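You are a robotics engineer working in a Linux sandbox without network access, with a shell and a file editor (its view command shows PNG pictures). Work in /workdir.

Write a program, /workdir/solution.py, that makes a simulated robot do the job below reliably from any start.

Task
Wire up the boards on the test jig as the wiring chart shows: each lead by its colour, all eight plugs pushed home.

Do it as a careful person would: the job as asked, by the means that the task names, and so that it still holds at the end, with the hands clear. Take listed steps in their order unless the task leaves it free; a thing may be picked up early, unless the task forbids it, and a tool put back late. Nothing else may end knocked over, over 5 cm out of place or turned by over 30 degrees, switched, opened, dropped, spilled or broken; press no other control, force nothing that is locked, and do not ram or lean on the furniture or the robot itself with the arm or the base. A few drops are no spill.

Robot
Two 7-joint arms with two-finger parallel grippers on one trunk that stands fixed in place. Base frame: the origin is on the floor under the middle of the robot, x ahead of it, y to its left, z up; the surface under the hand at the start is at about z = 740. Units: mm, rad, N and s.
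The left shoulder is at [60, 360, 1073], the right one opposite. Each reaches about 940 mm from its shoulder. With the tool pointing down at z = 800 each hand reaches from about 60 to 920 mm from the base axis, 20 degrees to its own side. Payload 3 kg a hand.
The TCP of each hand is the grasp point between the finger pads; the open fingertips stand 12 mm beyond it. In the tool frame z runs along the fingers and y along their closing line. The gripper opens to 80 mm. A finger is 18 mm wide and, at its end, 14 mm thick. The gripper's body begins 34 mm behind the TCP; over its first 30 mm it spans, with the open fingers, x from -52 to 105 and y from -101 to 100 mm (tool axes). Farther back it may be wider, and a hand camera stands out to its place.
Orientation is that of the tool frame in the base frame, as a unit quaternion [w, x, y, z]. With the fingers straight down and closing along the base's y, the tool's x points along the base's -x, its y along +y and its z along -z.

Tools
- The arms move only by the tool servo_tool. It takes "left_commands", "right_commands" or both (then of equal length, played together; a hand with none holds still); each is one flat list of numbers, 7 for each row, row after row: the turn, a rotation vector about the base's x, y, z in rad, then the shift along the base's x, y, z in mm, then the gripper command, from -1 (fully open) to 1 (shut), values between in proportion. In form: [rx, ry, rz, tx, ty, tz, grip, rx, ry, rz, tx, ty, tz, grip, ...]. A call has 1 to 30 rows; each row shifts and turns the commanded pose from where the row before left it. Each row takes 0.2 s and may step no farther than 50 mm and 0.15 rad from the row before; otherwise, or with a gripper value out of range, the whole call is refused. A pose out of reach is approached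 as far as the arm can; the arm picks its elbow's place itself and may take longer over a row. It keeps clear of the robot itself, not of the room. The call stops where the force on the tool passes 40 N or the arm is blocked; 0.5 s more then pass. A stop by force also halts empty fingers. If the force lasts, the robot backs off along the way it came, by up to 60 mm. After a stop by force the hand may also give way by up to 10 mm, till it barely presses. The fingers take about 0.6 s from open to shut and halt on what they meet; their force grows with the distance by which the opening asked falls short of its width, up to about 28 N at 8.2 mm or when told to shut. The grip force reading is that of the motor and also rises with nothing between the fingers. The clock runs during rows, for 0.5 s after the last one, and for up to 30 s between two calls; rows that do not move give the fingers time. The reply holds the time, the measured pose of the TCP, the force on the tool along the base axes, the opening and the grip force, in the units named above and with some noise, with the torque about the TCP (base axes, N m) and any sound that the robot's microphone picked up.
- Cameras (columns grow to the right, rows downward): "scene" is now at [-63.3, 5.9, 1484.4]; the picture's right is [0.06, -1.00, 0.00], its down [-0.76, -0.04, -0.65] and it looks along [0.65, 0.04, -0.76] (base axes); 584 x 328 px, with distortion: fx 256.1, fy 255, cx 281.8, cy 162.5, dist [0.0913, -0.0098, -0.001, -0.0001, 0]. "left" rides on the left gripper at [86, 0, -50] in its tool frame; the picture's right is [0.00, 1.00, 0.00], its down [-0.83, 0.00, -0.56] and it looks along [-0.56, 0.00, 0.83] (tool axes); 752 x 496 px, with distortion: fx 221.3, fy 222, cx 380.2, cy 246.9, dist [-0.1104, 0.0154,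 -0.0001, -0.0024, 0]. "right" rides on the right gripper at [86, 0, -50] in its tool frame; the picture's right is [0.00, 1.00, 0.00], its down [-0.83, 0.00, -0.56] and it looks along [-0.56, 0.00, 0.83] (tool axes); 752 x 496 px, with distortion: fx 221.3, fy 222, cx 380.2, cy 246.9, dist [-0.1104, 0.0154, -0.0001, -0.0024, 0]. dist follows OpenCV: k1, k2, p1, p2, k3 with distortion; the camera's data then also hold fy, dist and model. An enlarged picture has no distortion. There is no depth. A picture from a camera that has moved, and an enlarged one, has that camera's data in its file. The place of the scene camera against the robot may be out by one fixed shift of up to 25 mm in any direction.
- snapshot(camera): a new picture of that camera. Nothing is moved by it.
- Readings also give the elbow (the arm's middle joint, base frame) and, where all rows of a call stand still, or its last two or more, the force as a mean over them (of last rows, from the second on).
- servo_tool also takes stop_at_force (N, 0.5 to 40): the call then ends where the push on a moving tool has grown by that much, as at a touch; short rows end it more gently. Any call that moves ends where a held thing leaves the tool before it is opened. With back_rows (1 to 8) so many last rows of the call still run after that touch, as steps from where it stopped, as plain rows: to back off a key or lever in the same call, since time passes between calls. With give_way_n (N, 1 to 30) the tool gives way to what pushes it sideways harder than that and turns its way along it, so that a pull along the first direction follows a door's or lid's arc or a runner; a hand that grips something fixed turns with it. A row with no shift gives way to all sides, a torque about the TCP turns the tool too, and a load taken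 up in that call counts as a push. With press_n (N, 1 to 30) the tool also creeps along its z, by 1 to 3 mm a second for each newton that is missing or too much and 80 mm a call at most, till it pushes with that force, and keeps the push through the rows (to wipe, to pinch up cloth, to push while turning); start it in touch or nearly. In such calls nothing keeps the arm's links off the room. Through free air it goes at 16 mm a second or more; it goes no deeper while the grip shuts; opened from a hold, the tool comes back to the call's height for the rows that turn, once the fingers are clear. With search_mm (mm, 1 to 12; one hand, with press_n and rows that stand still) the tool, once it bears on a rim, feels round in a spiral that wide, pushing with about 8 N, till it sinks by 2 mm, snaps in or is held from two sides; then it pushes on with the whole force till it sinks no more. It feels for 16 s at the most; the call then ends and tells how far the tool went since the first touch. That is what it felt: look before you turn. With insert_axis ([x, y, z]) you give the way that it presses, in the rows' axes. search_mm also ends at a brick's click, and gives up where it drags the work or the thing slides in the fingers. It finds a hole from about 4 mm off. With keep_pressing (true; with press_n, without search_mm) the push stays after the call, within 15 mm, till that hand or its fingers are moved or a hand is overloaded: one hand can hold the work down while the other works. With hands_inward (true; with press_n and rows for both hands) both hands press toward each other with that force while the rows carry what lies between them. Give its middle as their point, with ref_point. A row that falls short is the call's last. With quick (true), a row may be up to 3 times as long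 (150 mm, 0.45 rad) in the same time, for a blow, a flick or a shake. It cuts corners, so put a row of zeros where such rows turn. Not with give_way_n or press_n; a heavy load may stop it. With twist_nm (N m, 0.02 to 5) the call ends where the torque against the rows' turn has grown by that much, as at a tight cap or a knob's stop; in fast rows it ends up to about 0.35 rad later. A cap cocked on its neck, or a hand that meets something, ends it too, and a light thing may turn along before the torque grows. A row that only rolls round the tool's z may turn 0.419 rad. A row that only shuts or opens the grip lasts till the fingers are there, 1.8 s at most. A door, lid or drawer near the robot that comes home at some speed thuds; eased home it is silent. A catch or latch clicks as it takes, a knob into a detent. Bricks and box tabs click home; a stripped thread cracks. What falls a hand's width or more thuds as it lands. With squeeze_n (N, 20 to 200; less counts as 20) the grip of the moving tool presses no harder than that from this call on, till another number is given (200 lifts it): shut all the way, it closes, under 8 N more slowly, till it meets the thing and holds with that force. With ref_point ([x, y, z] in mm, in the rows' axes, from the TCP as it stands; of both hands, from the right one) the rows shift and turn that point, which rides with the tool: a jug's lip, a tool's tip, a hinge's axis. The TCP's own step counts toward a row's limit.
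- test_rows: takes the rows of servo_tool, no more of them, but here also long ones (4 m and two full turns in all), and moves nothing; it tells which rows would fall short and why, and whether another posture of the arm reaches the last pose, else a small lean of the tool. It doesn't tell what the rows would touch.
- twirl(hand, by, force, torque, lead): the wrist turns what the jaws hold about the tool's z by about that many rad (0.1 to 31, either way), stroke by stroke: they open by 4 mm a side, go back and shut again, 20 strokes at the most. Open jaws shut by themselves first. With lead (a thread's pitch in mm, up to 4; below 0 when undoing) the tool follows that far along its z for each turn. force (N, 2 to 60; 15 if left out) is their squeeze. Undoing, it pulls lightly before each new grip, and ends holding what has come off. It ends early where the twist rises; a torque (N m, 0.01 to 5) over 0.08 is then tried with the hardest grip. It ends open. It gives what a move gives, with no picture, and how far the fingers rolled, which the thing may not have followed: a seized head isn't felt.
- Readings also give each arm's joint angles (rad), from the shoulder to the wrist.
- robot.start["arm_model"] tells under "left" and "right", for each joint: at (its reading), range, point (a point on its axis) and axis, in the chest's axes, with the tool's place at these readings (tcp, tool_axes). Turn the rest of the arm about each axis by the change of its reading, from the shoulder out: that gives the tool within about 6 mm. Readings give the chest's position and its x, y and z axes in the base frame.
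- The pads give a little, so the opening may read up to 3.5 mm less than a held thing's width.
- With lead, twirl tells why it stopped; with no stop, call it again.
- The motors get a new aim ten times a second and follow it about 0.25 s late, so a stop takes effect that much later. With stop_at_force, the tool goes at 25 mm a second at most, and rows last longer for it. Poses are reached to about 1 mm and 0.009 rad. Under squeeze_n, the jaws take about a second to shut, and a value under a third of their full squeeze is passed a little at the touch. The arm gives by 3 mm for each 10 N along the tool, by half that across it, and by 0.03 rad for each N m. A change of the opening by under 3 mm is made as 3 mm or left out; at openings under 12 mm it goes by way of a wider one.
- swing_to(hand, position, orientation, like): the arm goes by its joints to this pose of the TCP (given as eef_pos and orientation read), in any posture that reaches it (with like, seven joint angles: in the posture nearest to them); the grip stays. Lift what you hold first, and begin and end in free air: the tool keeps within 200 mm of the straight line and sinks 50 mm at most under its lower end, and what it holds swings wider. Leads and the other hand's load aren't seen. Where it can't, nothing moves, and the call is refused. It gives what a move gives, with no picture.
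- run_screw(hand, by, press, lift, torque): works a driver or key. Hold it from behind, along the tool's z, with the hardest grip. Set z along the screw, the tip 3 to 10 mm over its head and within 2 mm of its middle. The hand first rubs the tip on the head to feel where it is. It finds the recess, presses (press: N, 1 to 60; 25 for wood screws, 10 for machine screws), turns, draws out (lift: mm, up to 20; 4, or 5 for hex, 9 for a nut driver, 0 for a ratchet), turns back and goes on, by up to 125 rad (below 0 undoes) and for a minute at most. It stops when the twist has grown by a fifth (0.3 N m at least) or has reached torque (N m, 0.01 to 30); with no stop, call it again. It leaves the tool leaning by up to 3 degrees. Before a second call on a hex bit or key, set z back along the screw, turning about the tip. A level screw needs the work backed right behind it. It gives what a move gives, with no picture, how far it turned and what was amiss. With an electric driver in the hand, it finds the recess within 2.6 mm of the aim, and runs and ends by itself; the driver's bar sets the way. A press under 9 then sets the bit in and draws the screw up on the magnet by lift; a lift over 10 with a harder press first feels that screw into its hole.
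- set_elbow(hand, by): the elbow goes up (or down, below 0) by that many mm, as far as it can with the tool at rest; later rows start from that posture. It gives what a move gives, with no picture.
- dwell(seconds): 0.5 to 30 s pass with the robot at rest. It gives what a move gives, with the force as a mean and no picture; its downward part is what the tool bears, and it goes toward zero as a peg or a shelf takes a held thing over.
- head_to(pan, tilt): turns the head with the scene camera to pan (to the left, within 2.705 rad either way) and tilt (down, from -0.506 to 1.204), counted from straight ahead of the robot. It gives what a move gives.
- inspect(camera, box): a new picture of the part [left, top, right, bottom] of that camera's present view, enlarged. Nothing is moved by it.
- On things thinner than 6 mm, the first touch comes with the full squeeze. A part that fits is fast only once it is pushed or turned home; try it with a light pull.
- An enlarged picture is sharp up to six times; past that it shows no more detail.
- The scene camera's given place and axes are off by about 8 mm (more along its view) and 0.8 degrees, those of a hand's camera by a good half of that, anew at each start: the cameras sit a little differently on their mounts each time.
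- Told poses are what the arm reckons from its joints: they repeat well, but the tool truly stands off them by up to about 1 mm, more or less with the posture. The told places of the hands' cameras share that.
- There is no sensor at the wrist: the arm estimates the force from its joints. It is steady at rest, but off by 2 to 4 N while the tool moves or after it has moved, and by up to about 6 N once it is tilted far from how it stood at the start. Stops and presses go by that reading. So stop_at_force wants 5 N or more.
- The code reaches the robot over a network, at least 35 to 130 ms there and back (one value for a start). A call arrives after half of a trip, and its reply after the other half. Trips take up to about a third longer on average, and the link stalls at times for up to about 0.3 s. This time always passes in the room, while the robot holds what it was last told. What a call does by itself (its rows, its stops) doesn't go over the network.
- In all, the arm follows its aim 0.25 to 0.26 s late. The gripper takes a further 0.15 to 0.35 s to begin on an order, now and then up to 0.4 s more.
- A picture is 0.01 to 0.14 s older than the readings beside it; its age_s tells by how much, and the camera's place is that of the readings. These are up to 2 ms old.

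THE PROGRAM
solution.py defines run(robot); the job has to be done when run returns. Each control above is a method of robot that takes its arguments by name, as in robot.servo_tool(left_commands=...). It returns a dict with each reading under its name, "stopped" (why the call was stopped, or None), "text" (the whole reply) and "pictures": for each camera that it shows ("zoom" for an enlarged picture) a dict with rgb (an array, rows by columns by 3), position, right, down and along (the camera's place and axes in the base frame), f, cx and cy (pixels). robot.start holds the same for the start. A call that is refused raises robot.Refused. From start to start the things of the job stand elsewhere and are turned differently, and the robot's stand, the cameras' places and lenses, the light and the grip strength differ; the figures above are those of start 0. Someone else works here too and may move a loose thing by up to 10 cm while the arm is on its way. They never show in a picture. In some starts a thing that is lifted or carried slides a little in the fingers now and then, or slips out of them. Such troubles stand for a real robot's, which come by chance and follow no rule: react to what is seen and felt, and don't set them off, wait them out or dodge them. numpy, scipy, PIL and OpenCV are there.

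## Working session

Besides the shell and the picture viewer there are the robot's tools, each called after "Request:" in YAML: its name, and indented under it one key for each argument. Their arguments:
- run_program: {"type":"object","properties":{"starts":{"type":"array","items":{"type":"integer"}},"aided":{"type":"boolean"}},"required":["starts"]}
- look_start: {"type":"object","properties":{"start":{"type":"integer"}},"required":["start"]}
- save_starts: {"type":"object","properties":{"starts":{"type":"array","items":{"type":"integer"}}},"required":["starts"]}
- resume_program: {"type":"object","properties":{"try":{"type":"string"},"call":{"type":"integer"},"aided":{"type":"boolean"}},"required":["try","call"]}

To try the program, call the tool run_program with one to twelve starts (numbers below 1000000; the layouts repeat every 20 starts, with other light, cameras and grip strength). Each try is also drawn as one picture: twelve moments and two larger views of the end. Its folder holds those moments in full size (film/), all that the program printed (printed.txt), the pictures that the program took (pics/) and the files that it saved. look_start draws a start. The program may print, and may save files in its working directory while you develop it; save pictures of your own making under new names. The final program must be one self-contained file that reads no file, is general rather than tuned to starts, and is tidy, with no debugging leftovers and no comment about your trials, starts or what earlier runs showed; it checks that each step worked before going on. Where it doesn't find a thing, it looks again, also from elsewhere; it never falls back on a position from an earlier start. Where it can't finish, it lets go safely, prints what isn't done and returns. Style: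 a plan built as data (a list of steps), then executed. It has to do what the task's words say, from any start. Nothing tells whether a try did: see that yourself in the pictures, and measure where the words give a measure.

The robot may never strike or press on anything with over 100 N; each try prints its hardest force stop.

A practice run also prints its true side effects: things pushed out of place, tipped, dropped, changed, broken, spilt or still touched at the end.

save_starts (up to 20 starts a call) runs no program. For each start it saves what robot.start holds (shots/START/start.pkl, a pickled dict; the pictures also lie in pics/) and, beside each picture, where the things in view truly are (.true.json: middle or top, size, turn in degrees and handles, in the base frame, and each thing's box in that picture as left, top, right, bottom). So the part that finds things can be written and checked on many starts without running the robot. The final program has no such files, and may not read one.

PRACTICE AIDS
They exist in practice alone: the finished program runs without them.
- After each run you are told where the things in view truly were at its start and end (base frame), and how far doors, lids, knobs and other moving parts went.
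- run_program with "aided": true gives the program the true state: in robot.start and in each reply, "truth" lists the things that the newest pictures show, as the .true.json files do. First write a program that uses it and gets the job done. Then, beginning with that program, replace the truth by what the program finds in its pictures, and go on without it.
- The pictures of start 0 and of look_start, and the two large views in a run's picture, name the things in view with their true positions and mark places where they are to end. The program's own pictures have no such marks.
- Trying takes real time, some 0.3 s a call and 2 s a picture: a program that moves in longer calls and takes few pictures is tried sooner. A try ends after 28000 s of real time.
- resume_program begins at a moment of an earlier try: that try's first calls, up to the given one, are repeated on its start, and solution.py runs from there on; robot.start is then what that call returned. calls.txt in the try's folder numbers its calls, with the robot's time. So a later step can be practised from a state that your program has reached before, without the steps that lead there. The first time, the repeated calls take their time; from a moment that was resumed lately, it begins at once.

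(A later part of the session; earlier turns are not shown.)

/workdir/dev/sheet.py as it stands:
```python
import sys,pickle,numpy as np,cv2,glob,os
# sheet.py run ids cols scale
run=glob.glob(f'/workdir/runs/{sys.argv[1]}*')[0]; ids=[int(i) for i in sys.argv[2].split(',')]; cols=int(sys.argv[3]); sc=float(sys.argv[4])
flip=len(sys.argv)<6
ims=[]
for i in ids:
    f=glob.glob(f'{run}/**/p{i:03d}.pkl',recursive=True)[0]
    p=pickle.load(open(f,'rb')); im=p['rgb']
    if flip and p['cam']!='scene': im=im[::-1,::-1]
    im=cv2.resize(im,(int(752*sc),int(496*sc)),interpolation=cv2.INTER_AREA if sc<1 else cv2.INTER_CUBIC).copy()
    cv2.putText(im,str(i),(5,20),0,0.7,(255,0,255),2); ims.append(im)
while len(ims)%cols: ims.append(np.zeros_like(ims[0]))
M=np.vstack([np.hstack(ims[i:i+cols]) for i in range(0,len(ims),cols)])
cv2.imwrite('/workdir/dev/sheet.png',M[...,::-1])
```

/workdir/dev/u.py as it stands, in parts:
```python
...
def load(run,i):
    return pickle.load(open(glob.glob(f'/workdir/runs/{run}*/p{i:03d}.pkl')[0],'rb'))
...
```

Request:
run_program:
  starts: [0]
  aided: true

```text
start 0: the program ran to its end; ended at 301 s after 220 calls; force stops 0; side effects: none; picture: runs/006_start0/film.png
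truly, at the start (base frame, mm): yellow lead middle [549.0, 216.0, 743.0]; yellow plug middle [626.0, 288.0, 747.0], turned -67.0 degrees; yellow plug middle [654.0, 221.0, 747.0], turned -67.0 degrees; orange lead middle [494.0, 133.0, 743.0]; orange plug middle [599.0, 154.0, 747.0], turned -95.0 degrees; orange plug middle [584.0, 85.0, 747.0], turned -98.0 degrees; blue lead middle [494.0, -67.0, 743.0]; blue plug middle [599.0, -75.0, 747.0], turned -115.0 degrees; blue plug middle [569.0, -141.0, 747.0], turned -115.0 degrees; green lead middle [447.0, -214.0, 743.0]; green plug middle [552.0, -196.0, 747.0], turned -100.0 degrees; green plug middle [540.0, -267.0, 747.0], turned -100.0 degrees; cloth middle [599.0, -576.0, 760.0], its own corners [[507.0, -542.0, 753.0], [544.0, -590.0, 741.0], [655.0, -671.0, 743.0], [600.0, -502.0, 741.0]], 23% lying open; wiring chart middle [895.0, -14.0, 873.0], turned -90.0 degrees
truly, at the end (base frame, mm): yellow lead middle [549.0, 216.0, 743.0]; yellow plug middle [626.0, 288.0, 747.0], turned -67.0 degrees; yellow plug middle [654.0, 221.0, 747.0], turned -67.0 degrees; orange lead middle [587.0, 75.0, 756.0]; orange plug middle [684.0, 104.0, 772.0], turned -90.0 degrees; orange plug middle [685.0, 46.0, 772.0], turned -90.0 degrees; blue lead middle [587.0, -136.0, 754.0]; blue plug middle [684.0, -98.0, 771.0], turned -91.0 degrees; blue plug middle [684.0, -171.0, 771.0], turned -91.0 degrees; green lead middle [602.0, -156.0, 760.0]; green plug middle [687.0, -50.0, 772.0], turned -90.0 degrees; green plug middle [687.0, -261.0, 772.0], turned -90.0 degrees; cloth middle [599.0, -576.0, 760.0], its own corners [[507.0, -542.0, 753.0], [544.0, -590.0, 741.0], [655.0, -671.0, 743.0], [600.0, -502.0, 741.0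]], 23% lying open; wiring chart middle [895.0, -14.0, 873.0], turned -90.0 degrees
-1.1, 3.0] M [0.15, 0.09, 0.08] open 13.2 28.1 None []
pic 39 left [280, 265, 480, 397] held
 286.0 left [606.5, 155.9, 784.1] [0.003, 0.001, 0.618] F [0.9, -0.2, 0.1] M [-0.01, 0.08, -0.15] open 13.2 28.6 None []
 288.0 left [652.0, 103.6, 780.6] [0.004, -0.006, 0.002] F [-0.6, -2.0, -0.1] M [0.17, -0.1, 0.1] open 13.2 27.9 None []
pic 40 left [280, 265, 480, 397] ready
pre 289.3 left [668.9, 103.7, 779.0] [-0.006, 0.004, -0.006] F [-0.4, -1.7, 1.0] M [0.14, -0.19, 0.08] open 13.2 28.2 None []
PUSH 293.5 left [684.8, 103.6, 779.2] [-0.0, 0.012, -0.004] F [0.3, 0.2, 2.1] M [0.01, 0.16, 0.18] open 13.2 27.9 stopped in row 18 (left hand): the force on the tool changed by as much as was asked; the commanded pose now lies on the row's line, as far along as the tool got ['heard: snap', "stopped in row 18 (left hand): the force on the tool changed by as much as was asked; the commanded pose now lies on the row's line, as far along as the tool got"]
pic 41 left [280, 265, 480, 397] in
PULL 295.2 left [684.3, 103.6, 779.0] [0.0, 0.0, -0.006] F [0.4, -0.2, 2.7] M [-0.01, 0.03, 0.14] open 13.2 27.8 stopped in row 5 (left hand): the force on the tool changed by as much as was asked; the commanded pose now lies on the row's line, as far along as the tool got ["stopped in row 5 (left hand): the force on the tool changed by as much as was asked; the commanded pose now lies on the row's line, as far along as the tool got"]
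grip 296.8 left [684.3, 103.6, 779.0] [0.0, 0.0, -0.006] F [1.0, -0.1, 2.5] M [0.0, 0.02, 0.15] open 26.2 0.1 None []
 297.9 left [684.4, 103.9, 838.7] [-0.002, 0.006, 0.004] F [0.5, -1.6, 1.3] M [0.2, 0.09, -0.04] open 26.2 0.1 None []
 299.1 left [753.7, 103.5, 838.4] [0.0, -0.004, -0.006] F [0.4, 0.0, 1.7] M [-0.02, 0.06, 0.04] open 26.2 0.0 None []
pic 42 left [280, 60, 480, 192] after
 301.0 left [561.0, 100.2, 900.5] [-0.002, -0.006, 0.004] F [-0.8, -1.4, 2.5] M [0.27, -0.07, 0.07] open 26.2 0.1 None []
pic 43 left None look
     yellow plug [626.0, 288.0, 747.0] [14.0, 14.0, 50.0] -67.0 90
     yellow plug [654.0, 221.0, 747.0] [14.0, 14.0, 50.0] -67.0 90
     orange plug [684.0, 104.0, 772.0] [14.0, 14.0, 50.0] -90.0 91
     orange plug [685.0, 46.0, 772.0] [14.0, 14.0, 50.0] -90.0 91
     blue plug [684.0, -98.0, 771.0] [21.0, 14.0, 49.0] -91.0 93
     blue plug [684.0, -171.0, 771.0] [21.0, 14.0, 49.0] -91.0 92
     green plug [687.0, -50.0, 772.0] [14.0, 14.0, 54.0] -90.0 91
     green plug [687.0, -261.0, 772.0] [14.0, 14.0, 54.0] -90.0 91
```

```bash
cd /workdir; grep "RES\|PUSH\|PULL" runs/006_start0/printed.txt | cut -c1-220; grep "^pic" runs/006_start0/printed.txt | awk '{printf "%s:%s ",$2,$NF}'
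```

```text
RES H (0, 0) start [-6.   0.3 -0.5] end [-1.3  0.6 -1. ] [-0.5, 0.1, 1.3] stopped in row 6 (right hand): the force on the tool changed by as much as was asked; the commanded pose now lies on the row's line, as far along 
RES H (1.5, 0) start [-6.   2.1 -0.2] end [-1.   2.4 -0.1] [-0.8, 0.1, 1.0] stopped in row 9 (right hand): the force on the tool changed by as much as was asked; the commanded pose now lies on the row's line, as far alon
RES H (2.5, 0) start [-6.1  3.   0.1] end [-1.2  2.9 -0.4] [-1.4, 0.1, 0.4] stopped in row 9 (right hand): the force on the tool changed by as much as was asked; the commanded pose now lies on the row's line, as far alon
RES H (3.5, 0) start [-6.3  3.3 -0.9] end [-0.9  3.6 -1.3] [-0.6, 0.0, -0.2] stopped in row 9 (right hand): the force on the tool changed by as much as was asked; the commanded pose now lies on the row's line, as far alo
RES H (-1.5, 0) start [-6.1 -1.5 -0.4] end [ 2.4 -0.2 -0.5] [1.8, 2.6, -1.0] stopped in row 11 (right hand): the force on the tool changed by as much as was asked; the commanded pose now lies on the row's line, as far al
RES H (-2.5, 0) start [-6.2 -2.5 -0.8] end [-1.1 -2.1 -0.9] [-0.5, -0.2, 1.5] stopped in row 9 (right hand): the force on the tool changed by as much as was asked; the commanded pose now lies on the row's line, as far al
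RES H (0, 1.5) start [-6.   0.   1.9] end [1.4 0.3 0.4] [-7.0, 0.2, -0.4] None
RES H (0, 2.5) start [-6.1 -0.3  2.2] end [ 1.1 -0.1  0.7] [-2.5, -0.1, -1.8] stopped in row 11 (right hand): the force on the tool changed by as much as was asked; the commanded pose now lies on the row's line, as far a
RES H (0, -1.5) start [-6.1  0.  -1.9] end [-0.8  0.  -2.3] [-1.9, -0.1, 0.9] stopped in row 9 (right hand): the force on the tool changed by as much as was asked; the commanded pose now lies on the row's line, as far al
RES H (0, -2.5) start [-6.3  0.2 -2.4] end [-0.9  0.6 -2.7] [-1.9, 0.1, 0.0] stopped in row 9 (right hand): the force on the tool changed by as much as was asked; the commanded pose now lies on the row's line, as far alo
PUSH 68.4 right [684.0, -98.1, 779.6] [-0.002, 0.008, -0.002] F [-2.5, -0.3, -0.4] M [0.0, -0.1, 0.24] open 20.2 28.0 stopped in row 17 (right hand): the force on the tool changed by as much as was asked; the commanded p
PULL 70.0 right [683.2, -98.4, 779.3] [0.0, -0.004, -0.002] F [-2.0, -0.3, 0.5] M [0.01, -0.04, 0.17] open 20.2 28.1 stopped in row 5 (right hand): the force on the tool changed by as much as was asked; the commanded pos
PUSH 93.0 right [685.1, -170.8, 778.6] [-0.01, 0.006, -0.0] F [-6.2, -1.5, 2.3] M [0.04, -0.22, 0.13] open 20.2 28.0 stopped in row 18 (right hand): the force on the tool changed by as much as was asked; the commanded po
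PULL 94.8 right [684.8, -171.0, 778.4] [0.0, -0.002, -0.002] F [-1.9, -1.1, 2.1] M [0.08, -0.14, 0.09] open 20.2 28.0 stopped in row 5 (right hand): the force on the tool changed by as much as was asked; the commanded po
RES K (0, 0) start [-6.1  0.2 -0.3] end [ 3.7 -0.4 -0.1] [-4.5, -0.7, 2.7] None
RES K (1.5, 0) start [-6.4  1.1 -0.2] end [ 0.3  1.4 -0.3] [-1.5, -0.6, 0.7] stopped in row 10 (right hand): the force on the tool changed by as much as was asked; the commanded pose now lies on the row's line, as far al
RES K (2.5, 0) start [-5.9  2.6 -0. ] end [ 0.2  3.1 -0.8] [-0.7, -0.3, 1.0] stopped in row 11 (right hand): the force on the tool changed by as much as was asked; the commanded pose now lies on the row's line, as far al
RES K (3.5, 0) start [-6.   3.5 -0.6] end [ 0.1  4.2 -0.8] [-1.2, 0.5, 0.9] stopped in row 10 (right hand): the force on the tool changed by as much as was asked; the commanded pose now lies on the row's line, as far alo
RES K (-1.5, 0) start [-6.5 -1.2  0.4] end [ 3.8 -0.4 -0.3] [-5.3, 1.7, 1.6] None
RES K (-2.5, 0) start [-5.7 -1.6  0.7] end [ 4.3 -0.6  0.1] [-5.7, 1.7, 1.7] None
RES K (0, 1.5) start [-6.1 -0.2  1.6] end [ 3.3 -0.5  0.2] [-6.2, -0.4, -1.5] None
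RES K (0, 2.5) start [-6.  -0.2  1.8] end [ 3.6 -0.2  0.3] [-5.2, -0.3, 0.0] None
RES K (0, -1.5) start [-5.9  0.4 -1.2] end [ 0.6  0.2 -1.2] [-1.6, -0.2, 0.3] stopped in row 10 (right hand): the force on the tool changed by as much as was asked; the commanded pose now lies on the row's line, as far a
RES K (0, -2.5) start [-5.1 -0.6 -2.8] end [-0.1 -0.2 -2.2] [-0.8, -0.2, -0.4] stopped in row 10 (right hand): the force on the tool changed by as much as was asked; the commanded pose now lies on the row's line, as far 
PUSH 167.8 right [687.0, -261.4, 778.9] [0.0, 0.0, 0.004] F [-5.5, -1.1, 0.5] M [0.05, -0.14, 0.04] open 13.2 27.6 stopped in row 21 (right hand): the force on the tool changed by as much as was asked; the commanded pose
PULL 169.5 right [686.6, -261.4, 778.8] [-0.0, -0.002, 0.006] F [-2.4, -0.7, 0.3] M [0.13, -0.19, 0.09] open 13.2 27.5 stopped in row 5 (right hand): the force on the tool changed by as much as was asked; the commanded p
PUSH 192.9 right [684.3, -50.2, 779.8] [-0.002, 0.008, 0.006] F [-1.7, -0.6, 0.4] M [0.1, -0.1, 0.11] open 13.2 28.0 stopped in row 19 (right hand): the force on the tool changed by as much as was asked; the commanded po
PULL 194.4 right [684.0, -50.3, 779.7] [-0.002, 0.004, 0.006] F [0.3, -0.1, -1.1] M [0.07, -0.06, 0.14] open 13.2 28.1 stopped in row 4 (right hand): the force on the tool changed by as much as was asked; the commanded p
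RES E (0, 0) start [-6.2  0.6  0.1] end [ 2.   0.2 -0.1] [-2.4, -0.8, 2.4] stopped in row 11 (left hand): the force on the tool changed by as much as was asked; the commanded pose now lies on the row's line, as far along
RES E (1.5, 0) start [-6.2  1.5  0. ] end [-0.5 -0.2 -0.1] [0.6, -2.1, -0.7] stopped in row 9 (left hand): the force on the tool changed by as much as was asked; the commanded pose now lies on the row's line, as far alon
RES E (2.5, 0) start [-6.2  2.6  0.3] end [-0.3  0.2  0.1] [-1.6, -3.4, 2.2] stopped in row 10 (left hand): the force on the tool changed by as much as was asked; the commanded pose now lies on the row's line, as far alo
RES E (3.5, 0) start [-6.   3.1  0.1] end [ 1.8  0.3 -0.1] [-7.1, -3.4, 3.4] None
RES E (-1.5, 0) start [-6.5 -1.4  0.7] end [-0.2 -0.4  0. ] [-2.4, 1.9, 1.5] stopped in row 9 (left hand): the force on the tool changed by as much as was asked; the commanded pose now lies on the row's line, as far alon
RES E (-2.5, 0) start [-6.1 -2.8  0.2] end [-0.1 -2.6 -0.3] [-1.4, -1.5, -0.1] stopped in row 10 (left hand): the force on the tool changed by as much as was asked; the commanded pose now lies on the row's line, as far a
RES E (0, 1.5) start [-6.7  0.1  1.4] end [0.2 0.  0.5] [-0.9, -1.5, 2.6] stopped in row 10 (left hand): the force on the tool changed by as much as was asked; the commanded pose now lies on the row's line, as far along 
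RES E (0, 2.5) start [-6.9 -0.7  1.5] end [-0.2 -0.4  0.9] [-2.1, -0.4, -1.8] stopped in row 10 (left hand): the force on the tool changed by as much as was asked; the commanded pose now lies on the row's line, as far al
RES E (0, -1.5) start [-6.9 -0.1 -2.1] end [ 0.3 -0.1 -1.5] [0.2, -0.3, 1.7] stopped in row 11 (left hand): the force on the tool changed by as much as was asked; the commanded pose now lies on the row's line, as far alo
RES E (0, -2.5) start [-6.5  0.1 -2.8] end [-0.1  0.3 -3. ] [-1.5, -0.1, 2.1] stopped in row 10 (left hand): the force on the tool changed by as much as was asked; the commanded pose now lies on the row's line, as far al
PUSH 268.6 left [684.7, 45.2, 779.0] [0.008, 0.008, 0.0] F [-4.4, 0.3, 2.8] M [-0.05, 0.06, -0.02] open 13.2 27.7 stopped in row 18 (left hand): the force on the tool changed by as much as was asked; the commanded pose n
PULL 270.3 left [684.5, 45.2, 779.0] [0.006, 0.004, 0.0] F [-0.5, -0.5, 2.1] M [-0.08, 0.01, 0.0] open 13.2 28.3 stopped in row 5 (left hand): the force on the tool changed by as much as was asked; the commanded pose now
PUSH 293.5 left [684.8, 103.6, 779.2] [-0.0, 0.012, -0.004] F [0.3, 0.2, 2.1] M [0.01, 0.16, 0.18] open 13.2 27.9 stopped in row 18 (left hand): the force on the tool changed by as much as was asked; the commanded pose n
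PULL 295.2 left [684.3, 103.6, 779.0] [0.0, 0.0, -0.006] F [0.4, -0.2, 2.7] M [-0.01, 0.03, 0.14] open 13.2 27.8 stopped in row 5 (left hand): the force on the tool changed by as much as was asked; the commanded pose now
1:look 2:oblique 3:top 4:held 5:ready 6:in 7:after 8:look 9:oblique 10:top 11:held 12:ready 13:in 14:after 15:look 16:oblique 17:top 18:held 19:ready 20:in 21:after 22:look 23:oblique 24:top 25:held 26:ready 27:in 28:after 29:look 30:oblique 31:top 32:held 33:ready 34:in 35:after 36:look 37:oblique 38:top 39:held 40:ready 41:in 42:after 43:look 
```

```bash
cd /workdir; grep "PUSH" runs/006_start0/printed.txt | grep -o "heard[^']*"; python3 dev/sheet.py 006 3,5,7,17,19,21,31,33,43 3 0.75
```

```text
heard: snap
heard: snap
heard: snap
heard: snap
heard: snap
heard: snap
```

View /workdir/dev/sheet.png

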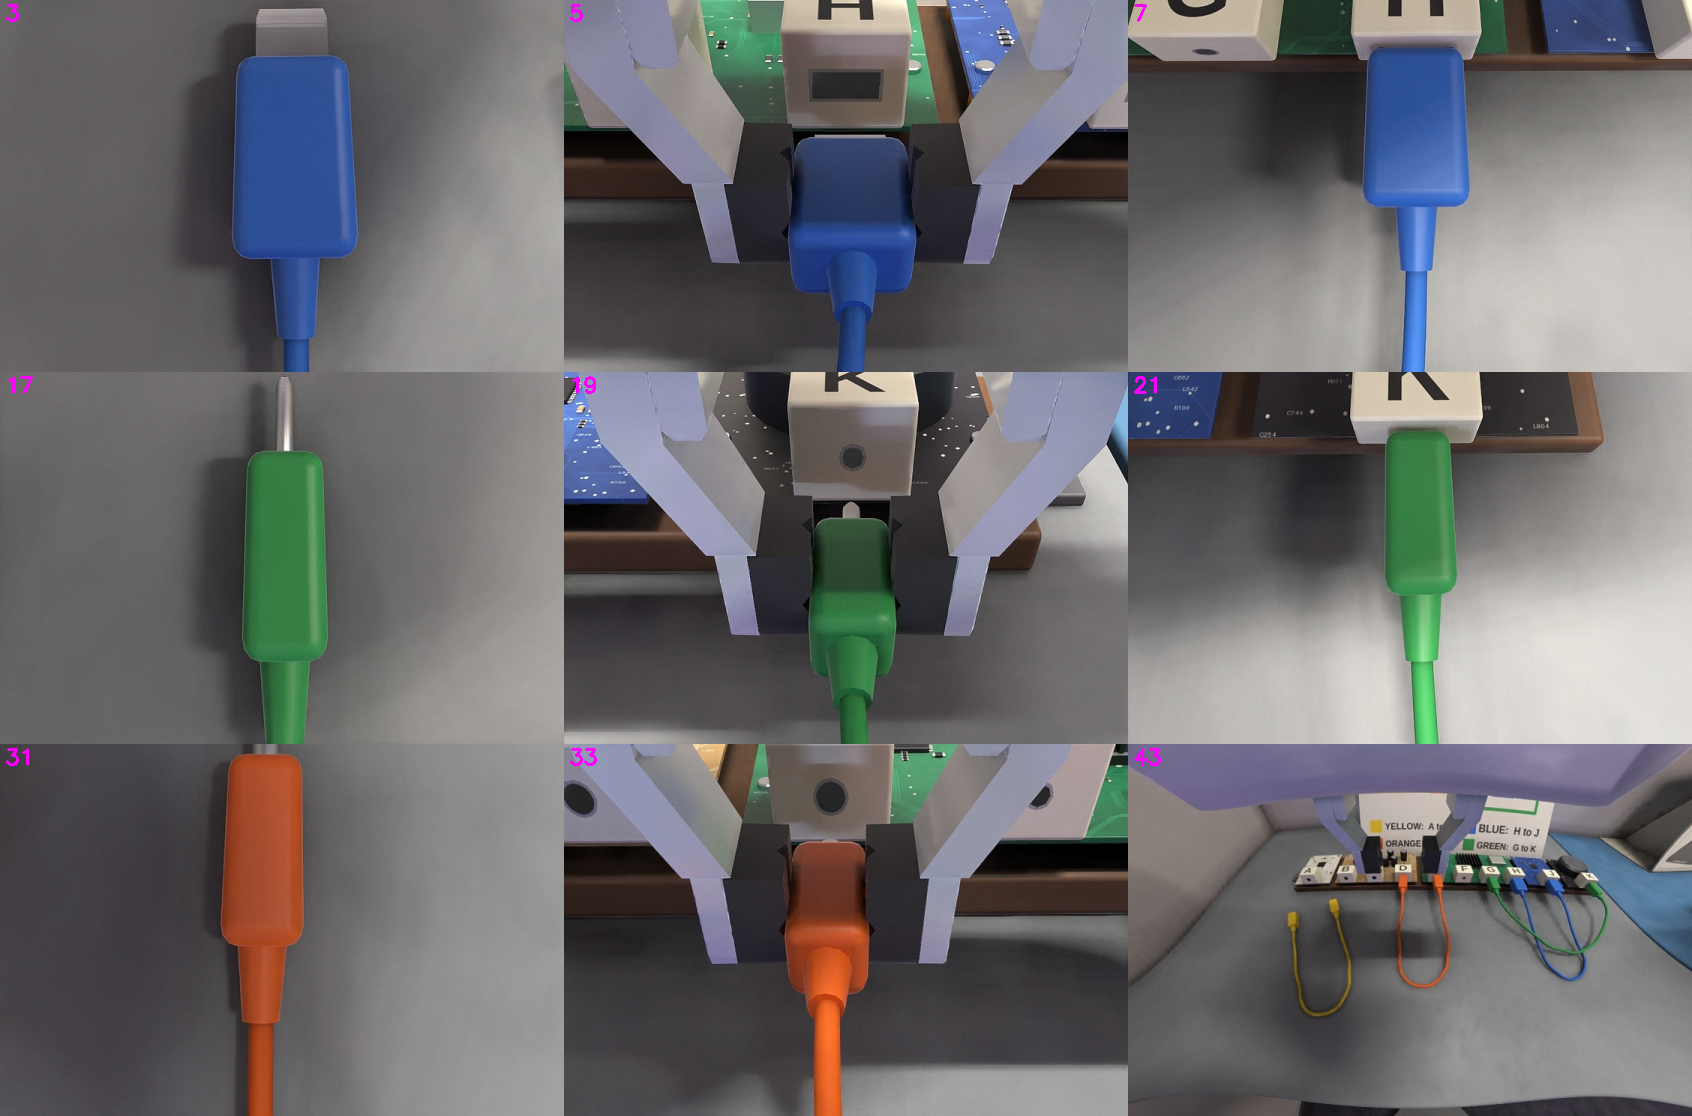

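```bash
cd /workdir/dev; cat > col.py <<'E'
from u import *
import json
rows={}
tab=[]
for s in range(20):
    d=pickle.load(open(f'../shots/{s}/start.pkl','rb'))
    for c in ('left','right'):
        p=d['pictures'][c]; T=json.load(open(f'../shots/{s}/pics/000_{c}.true.json'))['things']
        im=p['rgb'].astype(np.float32)
        gs=[]
        for t in T:
            if 'plug' not in t['name']: continue
            b=t['box']
            if b[0]<150 or b[2]>600 or b[1]<5: continue
            cr=im[max(b[1]-6,0):b[3]+6,b[0]-6:b[2]+6]
            sat=(cr.max(2)-cr.min(2))/cr.max(2).clip(1)
            g=np.median(cr[sat<np.percentile(sat,40)],0); gs.append(g)
            m=cv2.erode((sat>0.45).astype(np.uint8),np.ones((3,3)))>0
            if m.sum()<10: continue
            col=np.median(cr[m],0); wb=col/(g/g.mean())
            hsv=cv2.cvtColor((wb/255)[None,None].astype(np.float32),cv2.COLOR_RGB2HSV)[0,0]
            h0=cv2.cvtColor((col/255)[None,None].astype(np.float32),cv2.COLOR_RGB2HSV)[0,0]
            rows.setdefault(t['name'],[]).append([*hsv,*h0])
        if gs: g=np.median(gs,0); tab.append([*(g/g.mean()),g.mean()])
for k,v in rows.items():
    v=np.array(v); print(k,len(v)); print(np.percentile(v,[0,5,50,95,100],axis=0))
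print(np.percentile(tab,[0,5,50,95,100],axis=0))
E
python3 col.py
```

```text
yellow plug 53
[[28.65  0.59  0.41 30.    0.59  0.41]
 [44.43  0.63  0.53 42.3   0.64  0.53]
 [46.18  0.74  0.76 46.67  0.73  0.75]
 [47.98  0.78  0.89 49.63  0.79  0.91]
 [49.07  0.79  0.95 50.94  0.79  0.98]]
orange plug 72
[[10.96  0.65  0.57 10.96  0.65  0.57]
 [16.39  0.68  0.63 16.44  0.68  0.62]
 [19.11  0.76  0.78 18.93  0.76  0.77]
 [21.14  0.8   0.93 20.68  0.79  0.94]
 [23.68  0.81  0.98 23.16  0.82  0.96]]
blue plug 80
[[214.98   0.58   0.47 215.64   0.58   0.48]
 [215.75   0.6    0.49 216.11   0.62   0.52]
 [218.36   0.66   0.66 218.76   0.67   0.66]
 [220.08   0.7    0.83 220.97   0.71   0.83]
 [221.24   0.7    0.88 222.91   0.72   0.93]]
green plug 50
[[128.46   0.36   0.19 125.68   0.39   0.19]
 [129.11   0.47   0.21 126.96   0.47   0.21]
 [131.97   0.54   0.44 132.4    0.54   0.44]
 [136.31   0.65   0.64 139.6    0.65   0.64]
 [175.55   0.66   0.69 176.36   0.67   0.69]]
[[  0.94   0.97   0.94  78.83]
 [  0.95   0.98   0.97  88.93]
 [  0.99   1.     1.   108.17]
 [  1.03   1.02   1.06 134.71]
 [  1.06   1.03   1.08 149.  ]]
```

```bash
mkdir -p /workdir/src; cd /workdir/src; cat > a_head.py <<'E'
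"""Wire up the boards on the test jig as the wiring chart shows.

Each hand calibrates its camera on the jig's sockets, and the chart is read.
Then the plugs go in one by one: find them from above, choose one that lies
free, take it by its sides, see how it sits in the fingers, and push it home.
All lengths are in mm, angles in rad, places in the robot's base frame.
"""
from dataclasses import dataclass, field
from itertools import permutations

import cv2
import numpy as np
from scipy.ndimage import map_coordinates
from scipy.optimize import least_squares
from scipy.spatial.transform import Rotation

# The jig: each socket's place along the row (to the left of its middle) and its kind.
SOCKETS = {
    "A": (267.5, "barrel"), "B": (197.5, "barrel"), "C": (147.5, "barrel"),
    "D": (97.5, "barrel"), "E": (39.5, "barrel"), "F": (-8.5, "jack"),
    "G": (-56.5, "jack"), "H": (-104.5, "flat"), "J": (-177.5, "flat"),
    "K": (-267.5, "jack"),
}
HOLE_SIZE = {"barrel": (6.3, 6.3), "jack": (4.3, 4.3), "flat": (16.3, 6.2)}
HOLE_HEIGHT = 31.7          # of the sockets' axes over the table
TABLE_Z = 740.0             # first guess; each hand measures it with the jig

# The leads: hue range in degrees, kind of plug, width of its body, length of its pin.
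LEADS = {
    "yellow": dict(hue=(35, 68), kind="barrel", width=14.0, pin=10.0),
    "orange": dict(hue=(5, 31), kind="barrel", width=14.0, pin=10.0),
    "blue": dict(hue=(210, 240), kind="flat", width=21.0, pin=9.0),
    "green": dict(hue=(100, 165), kind="jack", width=14.0, pin=14.0),
}
BODY_LENGTH, BODY_HEIGHT, BODY_ROUNDING = 30.0, 14.0, 2.5
SLEEVE_LENGTH, SLEEVE_RADII = 14.0, (4.0, 3.0)
CORD_RADIUS = 2.2

# The robot.
SIDE = {"left": 1, "right": -1}
SHOULDER = np.array([60.0, 360.0])
REACH = 795.0               # from the shoulder, seen from above, with the fingers down
CAMERA_IN_TOOL = np.array([86.0, 0.0, -50.0])
FINGERTIP = 12.0            # beyond the TCP
FINGER_WIDTH, FINGER_THICKNESS = 18.0, 14.0
UP = np.array([0.0, 0.0, 1.0])


class Trouble(Exception):
    """A step did not work out; the message says how."""


# ---------------------------------------------------------------- geometry

def turned(yaw=0.0, pitch=0.0, roll=0.0):
    """Axes whose x heads along yaw and rises by pitch."""
    return Rotation.from_euler("xyz", [roll, -pitch, yaw]).as_matrix()


def fingers_down(yaw=0.0, pitch=0.0):
    """The tool's axes with the fingers down and the camera looking along yaw."""
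    return turned(yaw, pitch) @ np.diag([-1.0, 1.0, -1.0])


def heading(direction):
    return float(np.arctan2(direction[1], direction[0]))


def wrapped(angle):
    return (angle + np.pi) % (2 * np.pi) - np.pi


def disc(diameter):
    size = int(diameter) | 1
    return cv2.getStructuringElement(cv2.MORPH_ELLIPSE, (size, size))


class View:
    """A picture with its camera; mount corrects the camera's told place and axes."""

    def __init__(self, picture, mount=None):
        self.picture = picture
        self.rgb = picture["rgb"]
        self.focal = np.array([picture["f"], picture.get("fy", picture["f"])], float)
        self.centre = np.array([picture["cx"], picture["cy"]], float)
        self.dist = np.array(picture.get("dist", np.zeros(5)), float)
        told = np.array([picture["right"], picture["down"], picture["along"]], float).T
        u, _, vt = np.linalg.svd(told)
        self.told_axes = u @ vt
        self.remount(np.zeros(6) if mount is None else mount)

    def remount(self, mount):
        self.place = np.array(self.picture["position"], float) + self.told_axes @ mount[:3]
        self.axes = self.told_axes @ Rotation.from_rotvec(mount[3:]).as_matrix()

    def project(self, points):
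        local = (np.asarray(points, float) - self.place) @ self.axes
        depth = np.maximum(local[..., 2], 1e-3)
        x, y = local[..., 0] / depth, local[..., 1] / depth
        if self.dist.any():
            k1, k2, p1, p2, k3 = self.dist
            r2 = np.minimum(x * x + y * y, 9.0)
            radial = 1 + k1 * r2 + k2 * r2 ** 2 + k3 * r2 ** 3
            x, y = (x * radial + 2 * p1 * x * y + p2 * (r2 + 2 * x * x),
                    y * radial + p1 * (r2 + 2 * y * y) + 2 * p2 * x * y)
        return np.stack([x, y], -1) * self.focal + self.centre

    def on_plane(self, pixels, point, normal):
        """Where the rays through pixels of an enlarged picture meet a plane."""
        flat = (np.asarray(pixels, float) - self.centre) / self.focal
        rays = np.concatenate([flat, np.ones(flat.shape[:-1] + (1,))], -1) @ self.axes.T
        return self.place + rays * ((point - self.place) @ normal / (rays @ normal))[..., None]

    def scale(self, point):
        """Pixels to the mm at a point."""
        return self.focal[0] / max((point - self.place) @ self.axes[:, 2], 1.0)

    def shows(self, points, margin=0):
        pixels = self.project(points)
        size = np.array(self.rgb.shape[1::-1])
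        return np.all((pixels >= margin) & (pixels <= size - 1 - margin), -1)

    def sample(self, image, points):
        """The values of an image of this view at a grid of points."""
        pixels = self.project(points).astype(np.float32)
        return cv2.remap(image, pixels[..., 0], pixels[..., 1], cv2.INTER_LINEAR)


E
cat > b_jig.py <<'E'
# ---------------------------------------------------------------- seeing the jig

@dataclass
class Jig:
    """The middle of the row of holes, and the heading along which plugs go in."""
    middle: np.ndarray
    yaw: float

    @property
    def axes(self):
        return turned(self.yaw)

    @property
    def table(self):
        return self.middle[2] - HOLE_HEIGHT

    def at(self, ahead, left, up=0.0):
        return self.middle + self.axes @ np.array([ahead, left, up])

    def local(self, points):
        return (points - self.middle) @ self.axes

    def hole(self, letter):
        return self.at(0.0, SOCKETS[letter][0])


def find_holes(view, height, yaw=0.0):
    """Dark spots with a socket's shape and size, as (pixel, kind, place)."""
    grey = cv2.GaussianBlur(view.rgb.astype(np.float32).mean(2), (0, 0), 0.7) + 4
    middle = view.on_plane(np.array(grey.shape[::-1]) / 2, height * UP, UP)
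    size = int(np.clip(12 * view.scale(middle), 7, 121))
    darkness = grey / cv2.morphologyEx(grey, cv2.MORPH_CLOSE, np.ones((size, size), np.uint8))
    face = turned(yaw)
    holes = []
    for level in (0.42, 0.55, 0.68):
        count, labels, stats, centres = cv2.connectedComponentsWithStats((darkness < level).astype(np.uint8))
        for i in range(1, count):
            left, top, wide, high, area = stats[i]
            pixel = centres[i]
            cut = min(left, top, grey.shape[1] - left - wide, grey.shape[0] - top - high) < 2
            if cut or area < 8 or any(np.hypot(*(pixel - h[0])) < max(wide, high) / 2 for h in holes):
                continue
            place = view.on_plane(pixel, height * UP, UP)
            if not 30 < (place - view.place) @ view.axes[:, 2] < 900:
                continue
            rows, columns = np.nonzero(labels[top:top + high, left:left + wide] == i)
            spread = np.cov(columns, rows) + np.eye(2) / 12
            if area < 0.91 * 4 * np.pi * np.sqrt(np.linalg.det(spread)):
                continue
            to_face = np.linalg.pinv((view.project(place + face.T[1:]) - pixel).T)
            extent = 4 * np.sqrt(np.diag(to_face @ spread @ to_face.T))
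            misfit = {kind: np.abs(np.log(extent / known)).max() for kind, known in HOLE_SIZE.items()}
            kind = min(misfit, key=misfit.get)
            if misfit[kind] < 0.35:
                holes.append((pixel, kind, place))
    return holes


def match_row(holes, height):
    """The jig whose row of sockets explains most of the holes, and how many it explains."""
    if len(holes) < 4:
        return None, 0
    places = np.array([hole[2][:2] for hole in holes])
    offsets = np.array([offset for offset, _ in SOCKETS.values()])
    same_shape = np.array([[(kind == "flat") == (hole[1] == "flat") for hole in holes]
                           for _, kind in SOCKETS.values()])
    best = (0.0, None, 0)
    for i, j in permutations(range(len(holes)), 2):
        step = places[i] - places[j]
        length = np.hypot(*step)
        if length < 90 or step[1] < 0.85 * length:
            continue
        pairs = np.abs((offsets[:, None] - offsets) / length - 1) < 0.09
        for a, b in zip(*np.nonzero(pairs & same_shape[:, [i]] & same_shape[:, j])):
            along = step / (offsets[a] - offsets[b])
            row = places[j] + np.outer(offsets - offsets[b], along)
            miss = np.where(same_shape, np.linalg.norm(row[:, None] - places, axis=2), np.inf).min(1)
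            score = np.clip(1 - (miss / 4.5) ** 2, 0, None).sum()
            if score > best[0]:
                middle = places[j] - offsets[b] * along
                best = (score, Jig(np.append(middle, height), heading(along) - np.pi / 2), int((miss < 4.5).sum()))
    return best[1:]


def adjust(sightings, jig, mount):
    """Fit the jig's place and the camera's mount to the holes seen in several views.

    Gives the jig, the mount and, for each view, the number of holes that agree with them.
    """
    def pair_up(view, holes, gate):
        pairs = []
        for letter, (_, kind) in SOCKETS.items():
            pixel = view.project(jig.hole(letter))
            alike = [h[0] for h in holes if (h[1] == "flat") == (kind == "flat")]
            near = min(alike, key=lambda p: np.hypot(*(p - pixel)), default=None)
            if near is not None and np.hypot(*(near - pixel)) < gate * view.scale(jig.hole(letter)):
                pairs.append((letter, near))
        return pairs

    def residuals(values):
        trial = Jig(values[6:9], values[9])
        out = [values[:3] / 15, values[3:6] / 0.025, [(values[8] - TABLE_Z - HOLE_HEIGHT) / 4]]
        for (view, _), pairs in zip(sightings, paired):
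            view.remount(values[:6])
            for letter, pixel in pairs:
                hole = trial.hole(letter)
                out.append((view.project(hole) - pixel) / (0.5 + 0.25 * view.scale(hole)))
        return np.concatenate(out)

    for gate in (14.0, 4.0, 1.5):
        for view, _ in sightings:
            view.remount(mount)
        paired = [pair_up(view, holes, gate) for view, holes in sightings]
        start = np.concatenate([mount, jig.middle, [jig.yaw]])
        values = least_squares(residuals, start, loss="soft_l1", x_scale=[1] * 3 + [0.005] * 3 + [1] * 3 + [0.005]).x
        mount, jig = values[:6], Jig(values[6:9], values[9])
    for view, _ in sightings:
        view.remount(mount)
    return jig, mount, [len(pair_up(view, holes, 1.0)) for view, holes in sightings]


E
cat > c_plug.py <<'E'
# ---------------------------------------------------------------- seeing the leads

def colour_masks(rgb):
    """For each lead, the pixels that have its colour."""
    smooth = cv2.GaussianBlur(rgb.astype(np.float32), (0, 0), 0.8)
    hue, saturation, value = cv2.split(cv2.cvtColor(smooth, cv2.COLOR_RGB2HSV))
    masks = {}
    for colour, lead in LEADS.items():
        least = 0.28 if colour == "green" else 0.4
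        masks[colour] = ((hue >= lead["hue"][0]) & (hue <= lead["hue"][1])
                         & (saturation > least) & (saturation * value > 11))
    return masks


@dataclass
class Plug:
    """The middle of a plug's body and its axes: x toward the pin, z up."""
    colour: str
    place: np.ndarray
    axes: np.ndarray

    @property
    def yaw(self):
        return heading(self.axes[:, 0])

    @property
    def width(self):
        return LEADS[self.colour]["width"]

    @property
    def tip(self):
        return self.at([BODY_LENGTH / 2 + LEADS[self.colour]["pin"], 0.0, 0.0])

    def at(self, points):
        return self.place + np.asarray(points, float) @ self.axes.T

    def moved(self, step):
        """The plug shifted by step[:3] and turned by step[3:], in its own axes."""
        return Plug(self.colour, self.at(step[:3]), self.axes @ Rotation.from_rotvec(step[3:]).as_matrix())

    def parts(self):
        """Points on its body, its sleeve and the start of its cord, in its own axes."""
        around = np.linspace(0, 2 * np.pi, 24, endpoint=False)
        ring = np.stack([np.zeros(24), np.cos(around), np.sin(around)], 1)
        ball = np.concatenate([ring * np.cos(a) + [np.sin(a), 0, 0] for a in np.linspace(-np.pi / 2, np.pi / 2, 13)])
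        core = np.array([BODY_LENGTH, self.width, BODY_HEIGHT]) / 2 - BODY_ROUNDING
        corners = np.array([[x, y, z] for x in (-1, 1) for y in (-1, 1) for z in (-1, 1)])
        body = np.concatenate([c * core + BODY_ROUNDING * ball[np.all(ball * c > -1e-6, 1)] for c in corners])
        rear = np.array([-BODY_LENGTH / 2, 0, 0])
        end = rear - [SLEEVE_LENGTH, 0, 0]
        sleeve = np.concatenate([rear + SLEEVE_RADII[0] * ring, end + SLEEVE_RADII[1] * ring])
        cord = np.concatenate([end + CORD_RADIUS * ring, end - [12, 0, 0] + 1.4 * CORD_RADIUS * ring])
        return body, sleeve, cord


def outline(view, plug):
    """Points along a plug's outline in a view (in the plug's axes) and their outward normals."""
    parts = plug.parts()
    pixels = [view.project(plug.at(part)).astype(np.float32) for part in parts]
    hulls = [cv2.convexHull(p, returnPoints=False)[:, 0] for p in pixels]
    scale = view.scale(plug.place)
    points, normals = [], []
    for k in (0, 1):
        ring = np.append(hulls[k], hulls[k][0])
        edges = np.diff(pixels[k][ring], axis=0)
        lengths = np.hypot(*edges.T) + 1e-9
        run = np.append(0, np.cumsum(lengths))
        marks = np.arange(0.3, run[-1] - 1e-3, 0.7 * scale)
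        edge = np.searchsorted(run, marks) - 1
        share = ((marks - run[edge]) / lengths[edge])[:, None]
        point = parts[k][ring[edge]] * (1 - share) + parts[k][ring[edge + 1]] * share
        pixel = view.project(plug.at(point))
        normal = edges[edge][:, ::-1] * [1, -1] / lengths[edge, None]
        normal *= np.sign(np.sum(normal * (pixel - pixels[k].mean(0)), 1))[:, None]
        clear = [all(cv2.pointPolygonTest(pixels[o][hulls[o]], tuple(p), True) < -0.6 * scale
                     for o in range(3) if o != k) for p in pixel]
        points.append(point[clear])
        normals.append(normal[clear])
    return np.concatenate(points), np.concatenate(normals)


def find_edges(view, masks, plug, points, normals, reach):
    """How far along its normal each outline point lies from the colour's edge; NaN where there is none."""
    scale = view.scale(plug.place)
    band = max(int(0.8 * scale), 3)
    steps = np.arange(-int(reach * scale) - band - 3, int(reach * scale) + band + 4)
    lines = (view.project(plug.at(points))[:, None] + steps[:, None] * normals[:, None]).astype(np.float32)

    def along(image):
        return cv2.remap(image.astype(np.float32), lines[..., 0], lines[..., 1], cv2.INTER_LINEAR,
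                         borderValue=float("nan"))

    own, rgb = along(masks[plug.colour]), along(view.rgb)
    other = along(sum(mask for colour, mask in masks.items() if colour != plug.colour))
    total = np.cumsum(np.nan_to_num(own, nan=0.5), 1)
    at = np.arange(band + 3, len(steps) - band - 3)
    fall = (2 * total[:, at] - total[:, at - band] - total[:, at + band]) / band
    best = np.argmax(fall - 0.25 * np.abs(steps[at]) / steps[-1], 1)
    found = np.full(len(points), np.nan)
    for i, k in enumerate(at[best]):
        if fall[i, best[i]] < 0.7 or not other[i, k:k + band + 1].mean() < 0.5:
            continue
        profile = rgb[i, k - 5:k + 7]
        chroma = profile - profile.mean(1, keepdims=True)
        inside, outside = chroma[:2].mean(0), chroma[-2:].mean(0)
        share = (chroma - outside) @ (inside - outside) / (np.sum((inside - outside) ** 2) + 1e-6)
        found[i] = steps[k] - 5.5 + np.clip(share, 0, 1).sum()
    return found


def fit_plug(views, guess, slack, reach=4.0, usable=None):
    """Fit a plug's outline to the views. slack is how far it may lie from the guess in each of its
    six ways; usable(points) picks the outline points that count. Gives the plug and the share of
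    its outline that was found in place.
    """
    masks = [colour_masks(view.rgb) for view in views]
    slack = np.asarray(slack, float)
    step, agreement = np.zeros(6), 0.0
    for reach in (reach, reach, reach / 2, 1.5, 1.0, 0.8):
        plug, edges = guess.moved(step), []
        for view, mask in zip(views, masks):
            points, normals = outline(view, plug)
            keep = view.shows(plug.at(points), 3)
            if usable is not None:
                keep &= usable(plug.at(points), points)
            points, normals = points[keep], normals[keep]
            if len(points) < 12:
                return guess, 0.0
            offsets = find_edges(view, mask, plug, points, normals, reach)
            target = np.sum(view.project(plug.at(points)) * normals, 1) + offsets
            edges.append((view, points, normals, target))

        def misses(values):
            trial = guess.moved(values)
            return np.concatenate([(np.sum(view.project(trial.at(points)) * normals, 1) - target) / view.scale(plug.place)
                                   for view, points, normals, target in edges])

        def residuals(values):
            miss = np.nan_to_num(misses(values))
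            soft = np.sign(miss) * np.sqrt(np.log1p((miss / (0.2 * reach)) ** 2)) * 0.2 * reach
            return np.concatenate([soft / 0.5, values / slack])

        step = least_squares(residuals, step, x_scale=[1, 1, 1, 0.05, 0.05, 0.05], max_nfev=15).x
        agreement = float(np.mean(np.abs(np.nan_to_num(misses(step), nan=9.0)) < 0.45))
    return guess.moved(step), agreement


E
cd ../dev; cat > core.py <<'E'
import glob
for _f in sorted(glob.glob('/workdir/src/[a-y]_*.py')):
    exec(compile(open(_f).read(),_f,'exec'))
import pickle
np.set_printoptions(precision=2, suppress=True, linewidth=170)
def load(run,i):
    return pickle.load(open(glob.glob(f'/workdir/runs/{run}*/p{i:03d}.pkl')[0],'rb'))
def draw_fit(view,plug,im=None):
    im=view.rgb.copy() if im is None else im
    pts,_=outline(view,plug)
    for p in view.project(plug.at(pts)): cv2.circle(im,tuple(np.round(p).astype(int)),1,(255,0,255),-1)
    cv2.circle(im,tuple(np.round(view.project(plug.tip)).astype(int)),2,(0,255,255),-1)
    return im
def sheet(ims,cols,sc,name='sheet',flip=True):
    ims=[cv2.resize(np.ascontiguousarray(im[::-1,::-1] if flip else im),(int(752*sc),int(496*sc)),interpolation=cv2.INTER_AREA) for im in ims]
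    while len(ims)%cols: ims.append(np.zeros_like(ims[0]))
    cv2.imwrite(f'/workdir/dev/{name}.png',np.vstack([np.hstack(ims[i:i+cols]) for i in range(0,len(ims),cols)])[...,::-1])
E
cat > t1.py <<'E'
from core import *
import time
S=[]
for i in [2,10,11,14,19,20,21,15,18]:
    v=View(load('004',i)); H=find_holes(v,771.7); S.append((v,H))
    print(i,[(h[1][0],h[2][:2].round().tolist()) for h in H])
jig,n=match_row(S[0][1],771.7); print(jig,n)
jig,mount,c=adjust(S,jig,np.zeros(6)); print(jig,mount[:3],np.degrees(mount[3:]),c)
ims=[]
for run,ids,col,pl,yaw in (('004',[25],'orange',(584,85),-8),('004',[25],'orange',(599,154),-5),('004',[26,24],'blue',(599,-75),-25),('004',[27],'green',(552,-196),-10),('006',[30,31],'orange',(584,85),-8)):
    V=[View(load(run,i),mount) for i in ids]
    t=time.time()
    g=Plug(col,np.array([*pl,747.]),turned(np.radians(yaw)))
    p,a=fit_plug(V,g,[5,5,1,.05,.05,.2]); print(col,pl,p.place,np.degrees(Rotation.from_matrix(p.axes).as_euler('xyz')),a,time.time()-t)
    ims+=[draw_fit(v,p) for v in V]
sheet(ims,3,0.8)
E
python3 t1.py
```

```text
2 [('b', [706.0, 52.0]), ('b', [706.0, 109.0]), ('b', [706.0, 158.0]), ('b', [705.0, 207.0]), ('b', [705.0, 276.0]), ('j', [706.0, 5.0])]
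10 [('b', [712.0, 156.0]), ('b', [712.0, 207.0]), ('b', [711.0, 278.0]), ('j', [1028.0, -49.0]), ('b', [1118.0, -102.0])]
11 [('b', [703.0, 108.0]), ('b', [703.0, 156.0]), ('j', [698.0, 187.0]), ('b', [704.0, 51.0])]
14 [('b', [711.0, 108.0]), ('b', [711.0, 49.0]), ('j', [712.0, -49.0]), ('j', [711.0, 0.0]), ('j', [1017.0, -223.0]), ('f', [1020.0, 198.0]), ('b', [1133.0, -286.0]), ('j', [810.0, -116.0]), ('j', [836.0, -131.0]), ('j', [1024.0, 94.0]), ('j', [1019.0, 218.0]), ('b', [1117.0, 107.0])]
19 [('b', [705.0, 54.0]), ('b', [705.0, 112.0]), ('b', [705.0, 161.0]), ('b', [705.0, 211.0]), ('b', [705.0, 280.0]), ('j', [996.0, 71.0]), ('j', [949.0, 71.0]), ('j', [810.0, 132.0])]
20 [('b', [708.0, 201.0]), ('b', [708.0, 152.0]), ('b', [709.0, 102.0]), ('b', [709.0, 44.0]), ('j', [709.0, -4.0]), ('f', [710.0, -101.0]), ('f', [711.0, -176.0]), ('j', [710.0, -52.0])]
21 [('j', [859.0, 62.0]), ('j', [821.0, 70.0]), ('j', [868.0, 60.0])]
15 [('f', [703.0, -164.0]), ('f', [703.0, -94.0]), ('b', [702.0, 44.0]), ('j', [703.0, -48.0]), ('j', [697.0, -13.0]), ('f', [735.0, -134.0]), ('j', [820.0, -124.0])]
18 [('f', [711.0, -168.0]), ('j', [712.0, -260.0]), ('f', [710.0, -94.0]), ('b', [1006.0, -88.0]), ('b', [1114.0, -68.0]), ('j', [808.0, -130.0])]
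Jig(middle=array([706.22,  13.24, 771.7 ]), yaw=0.00397334600923438) 6
Jig(middle=array([700.08,   6.28, 771.53]), yaw=np.float64(-0.0009377878965384249)) [-3.18 -4.88 -7.65] [ 0.15 -0.04  0.21] [6, 3, 2, 4, 5, 8, 0, 4, 3]
orange (584, 85) [585.35  85.41 745.89] [-1.5  -0.29 -8.14] 0.8595505617977528 0.08298945426940918
orange (599, 154) [600.28 155.16 745.44] [ 2.75 -0.34 -5.73] 0.9106145251396648 0.06959247589111328
blue (599, -75) [599.84 -74.97 746.61] [  4.53  -0.02 -24.66] 0.6898550724637681 0.1427621841430664
green (552, -196) [ 550.67 -194.73  745.65] [ 3.38 -0.49 -9.85] 0.8700564971751412 0.07601618766784668
orange (584, 85) [585.29  85.46 745.71] [-0.29  0.64 -7.95] 0.7712177121771218 0.12949919700622559
```

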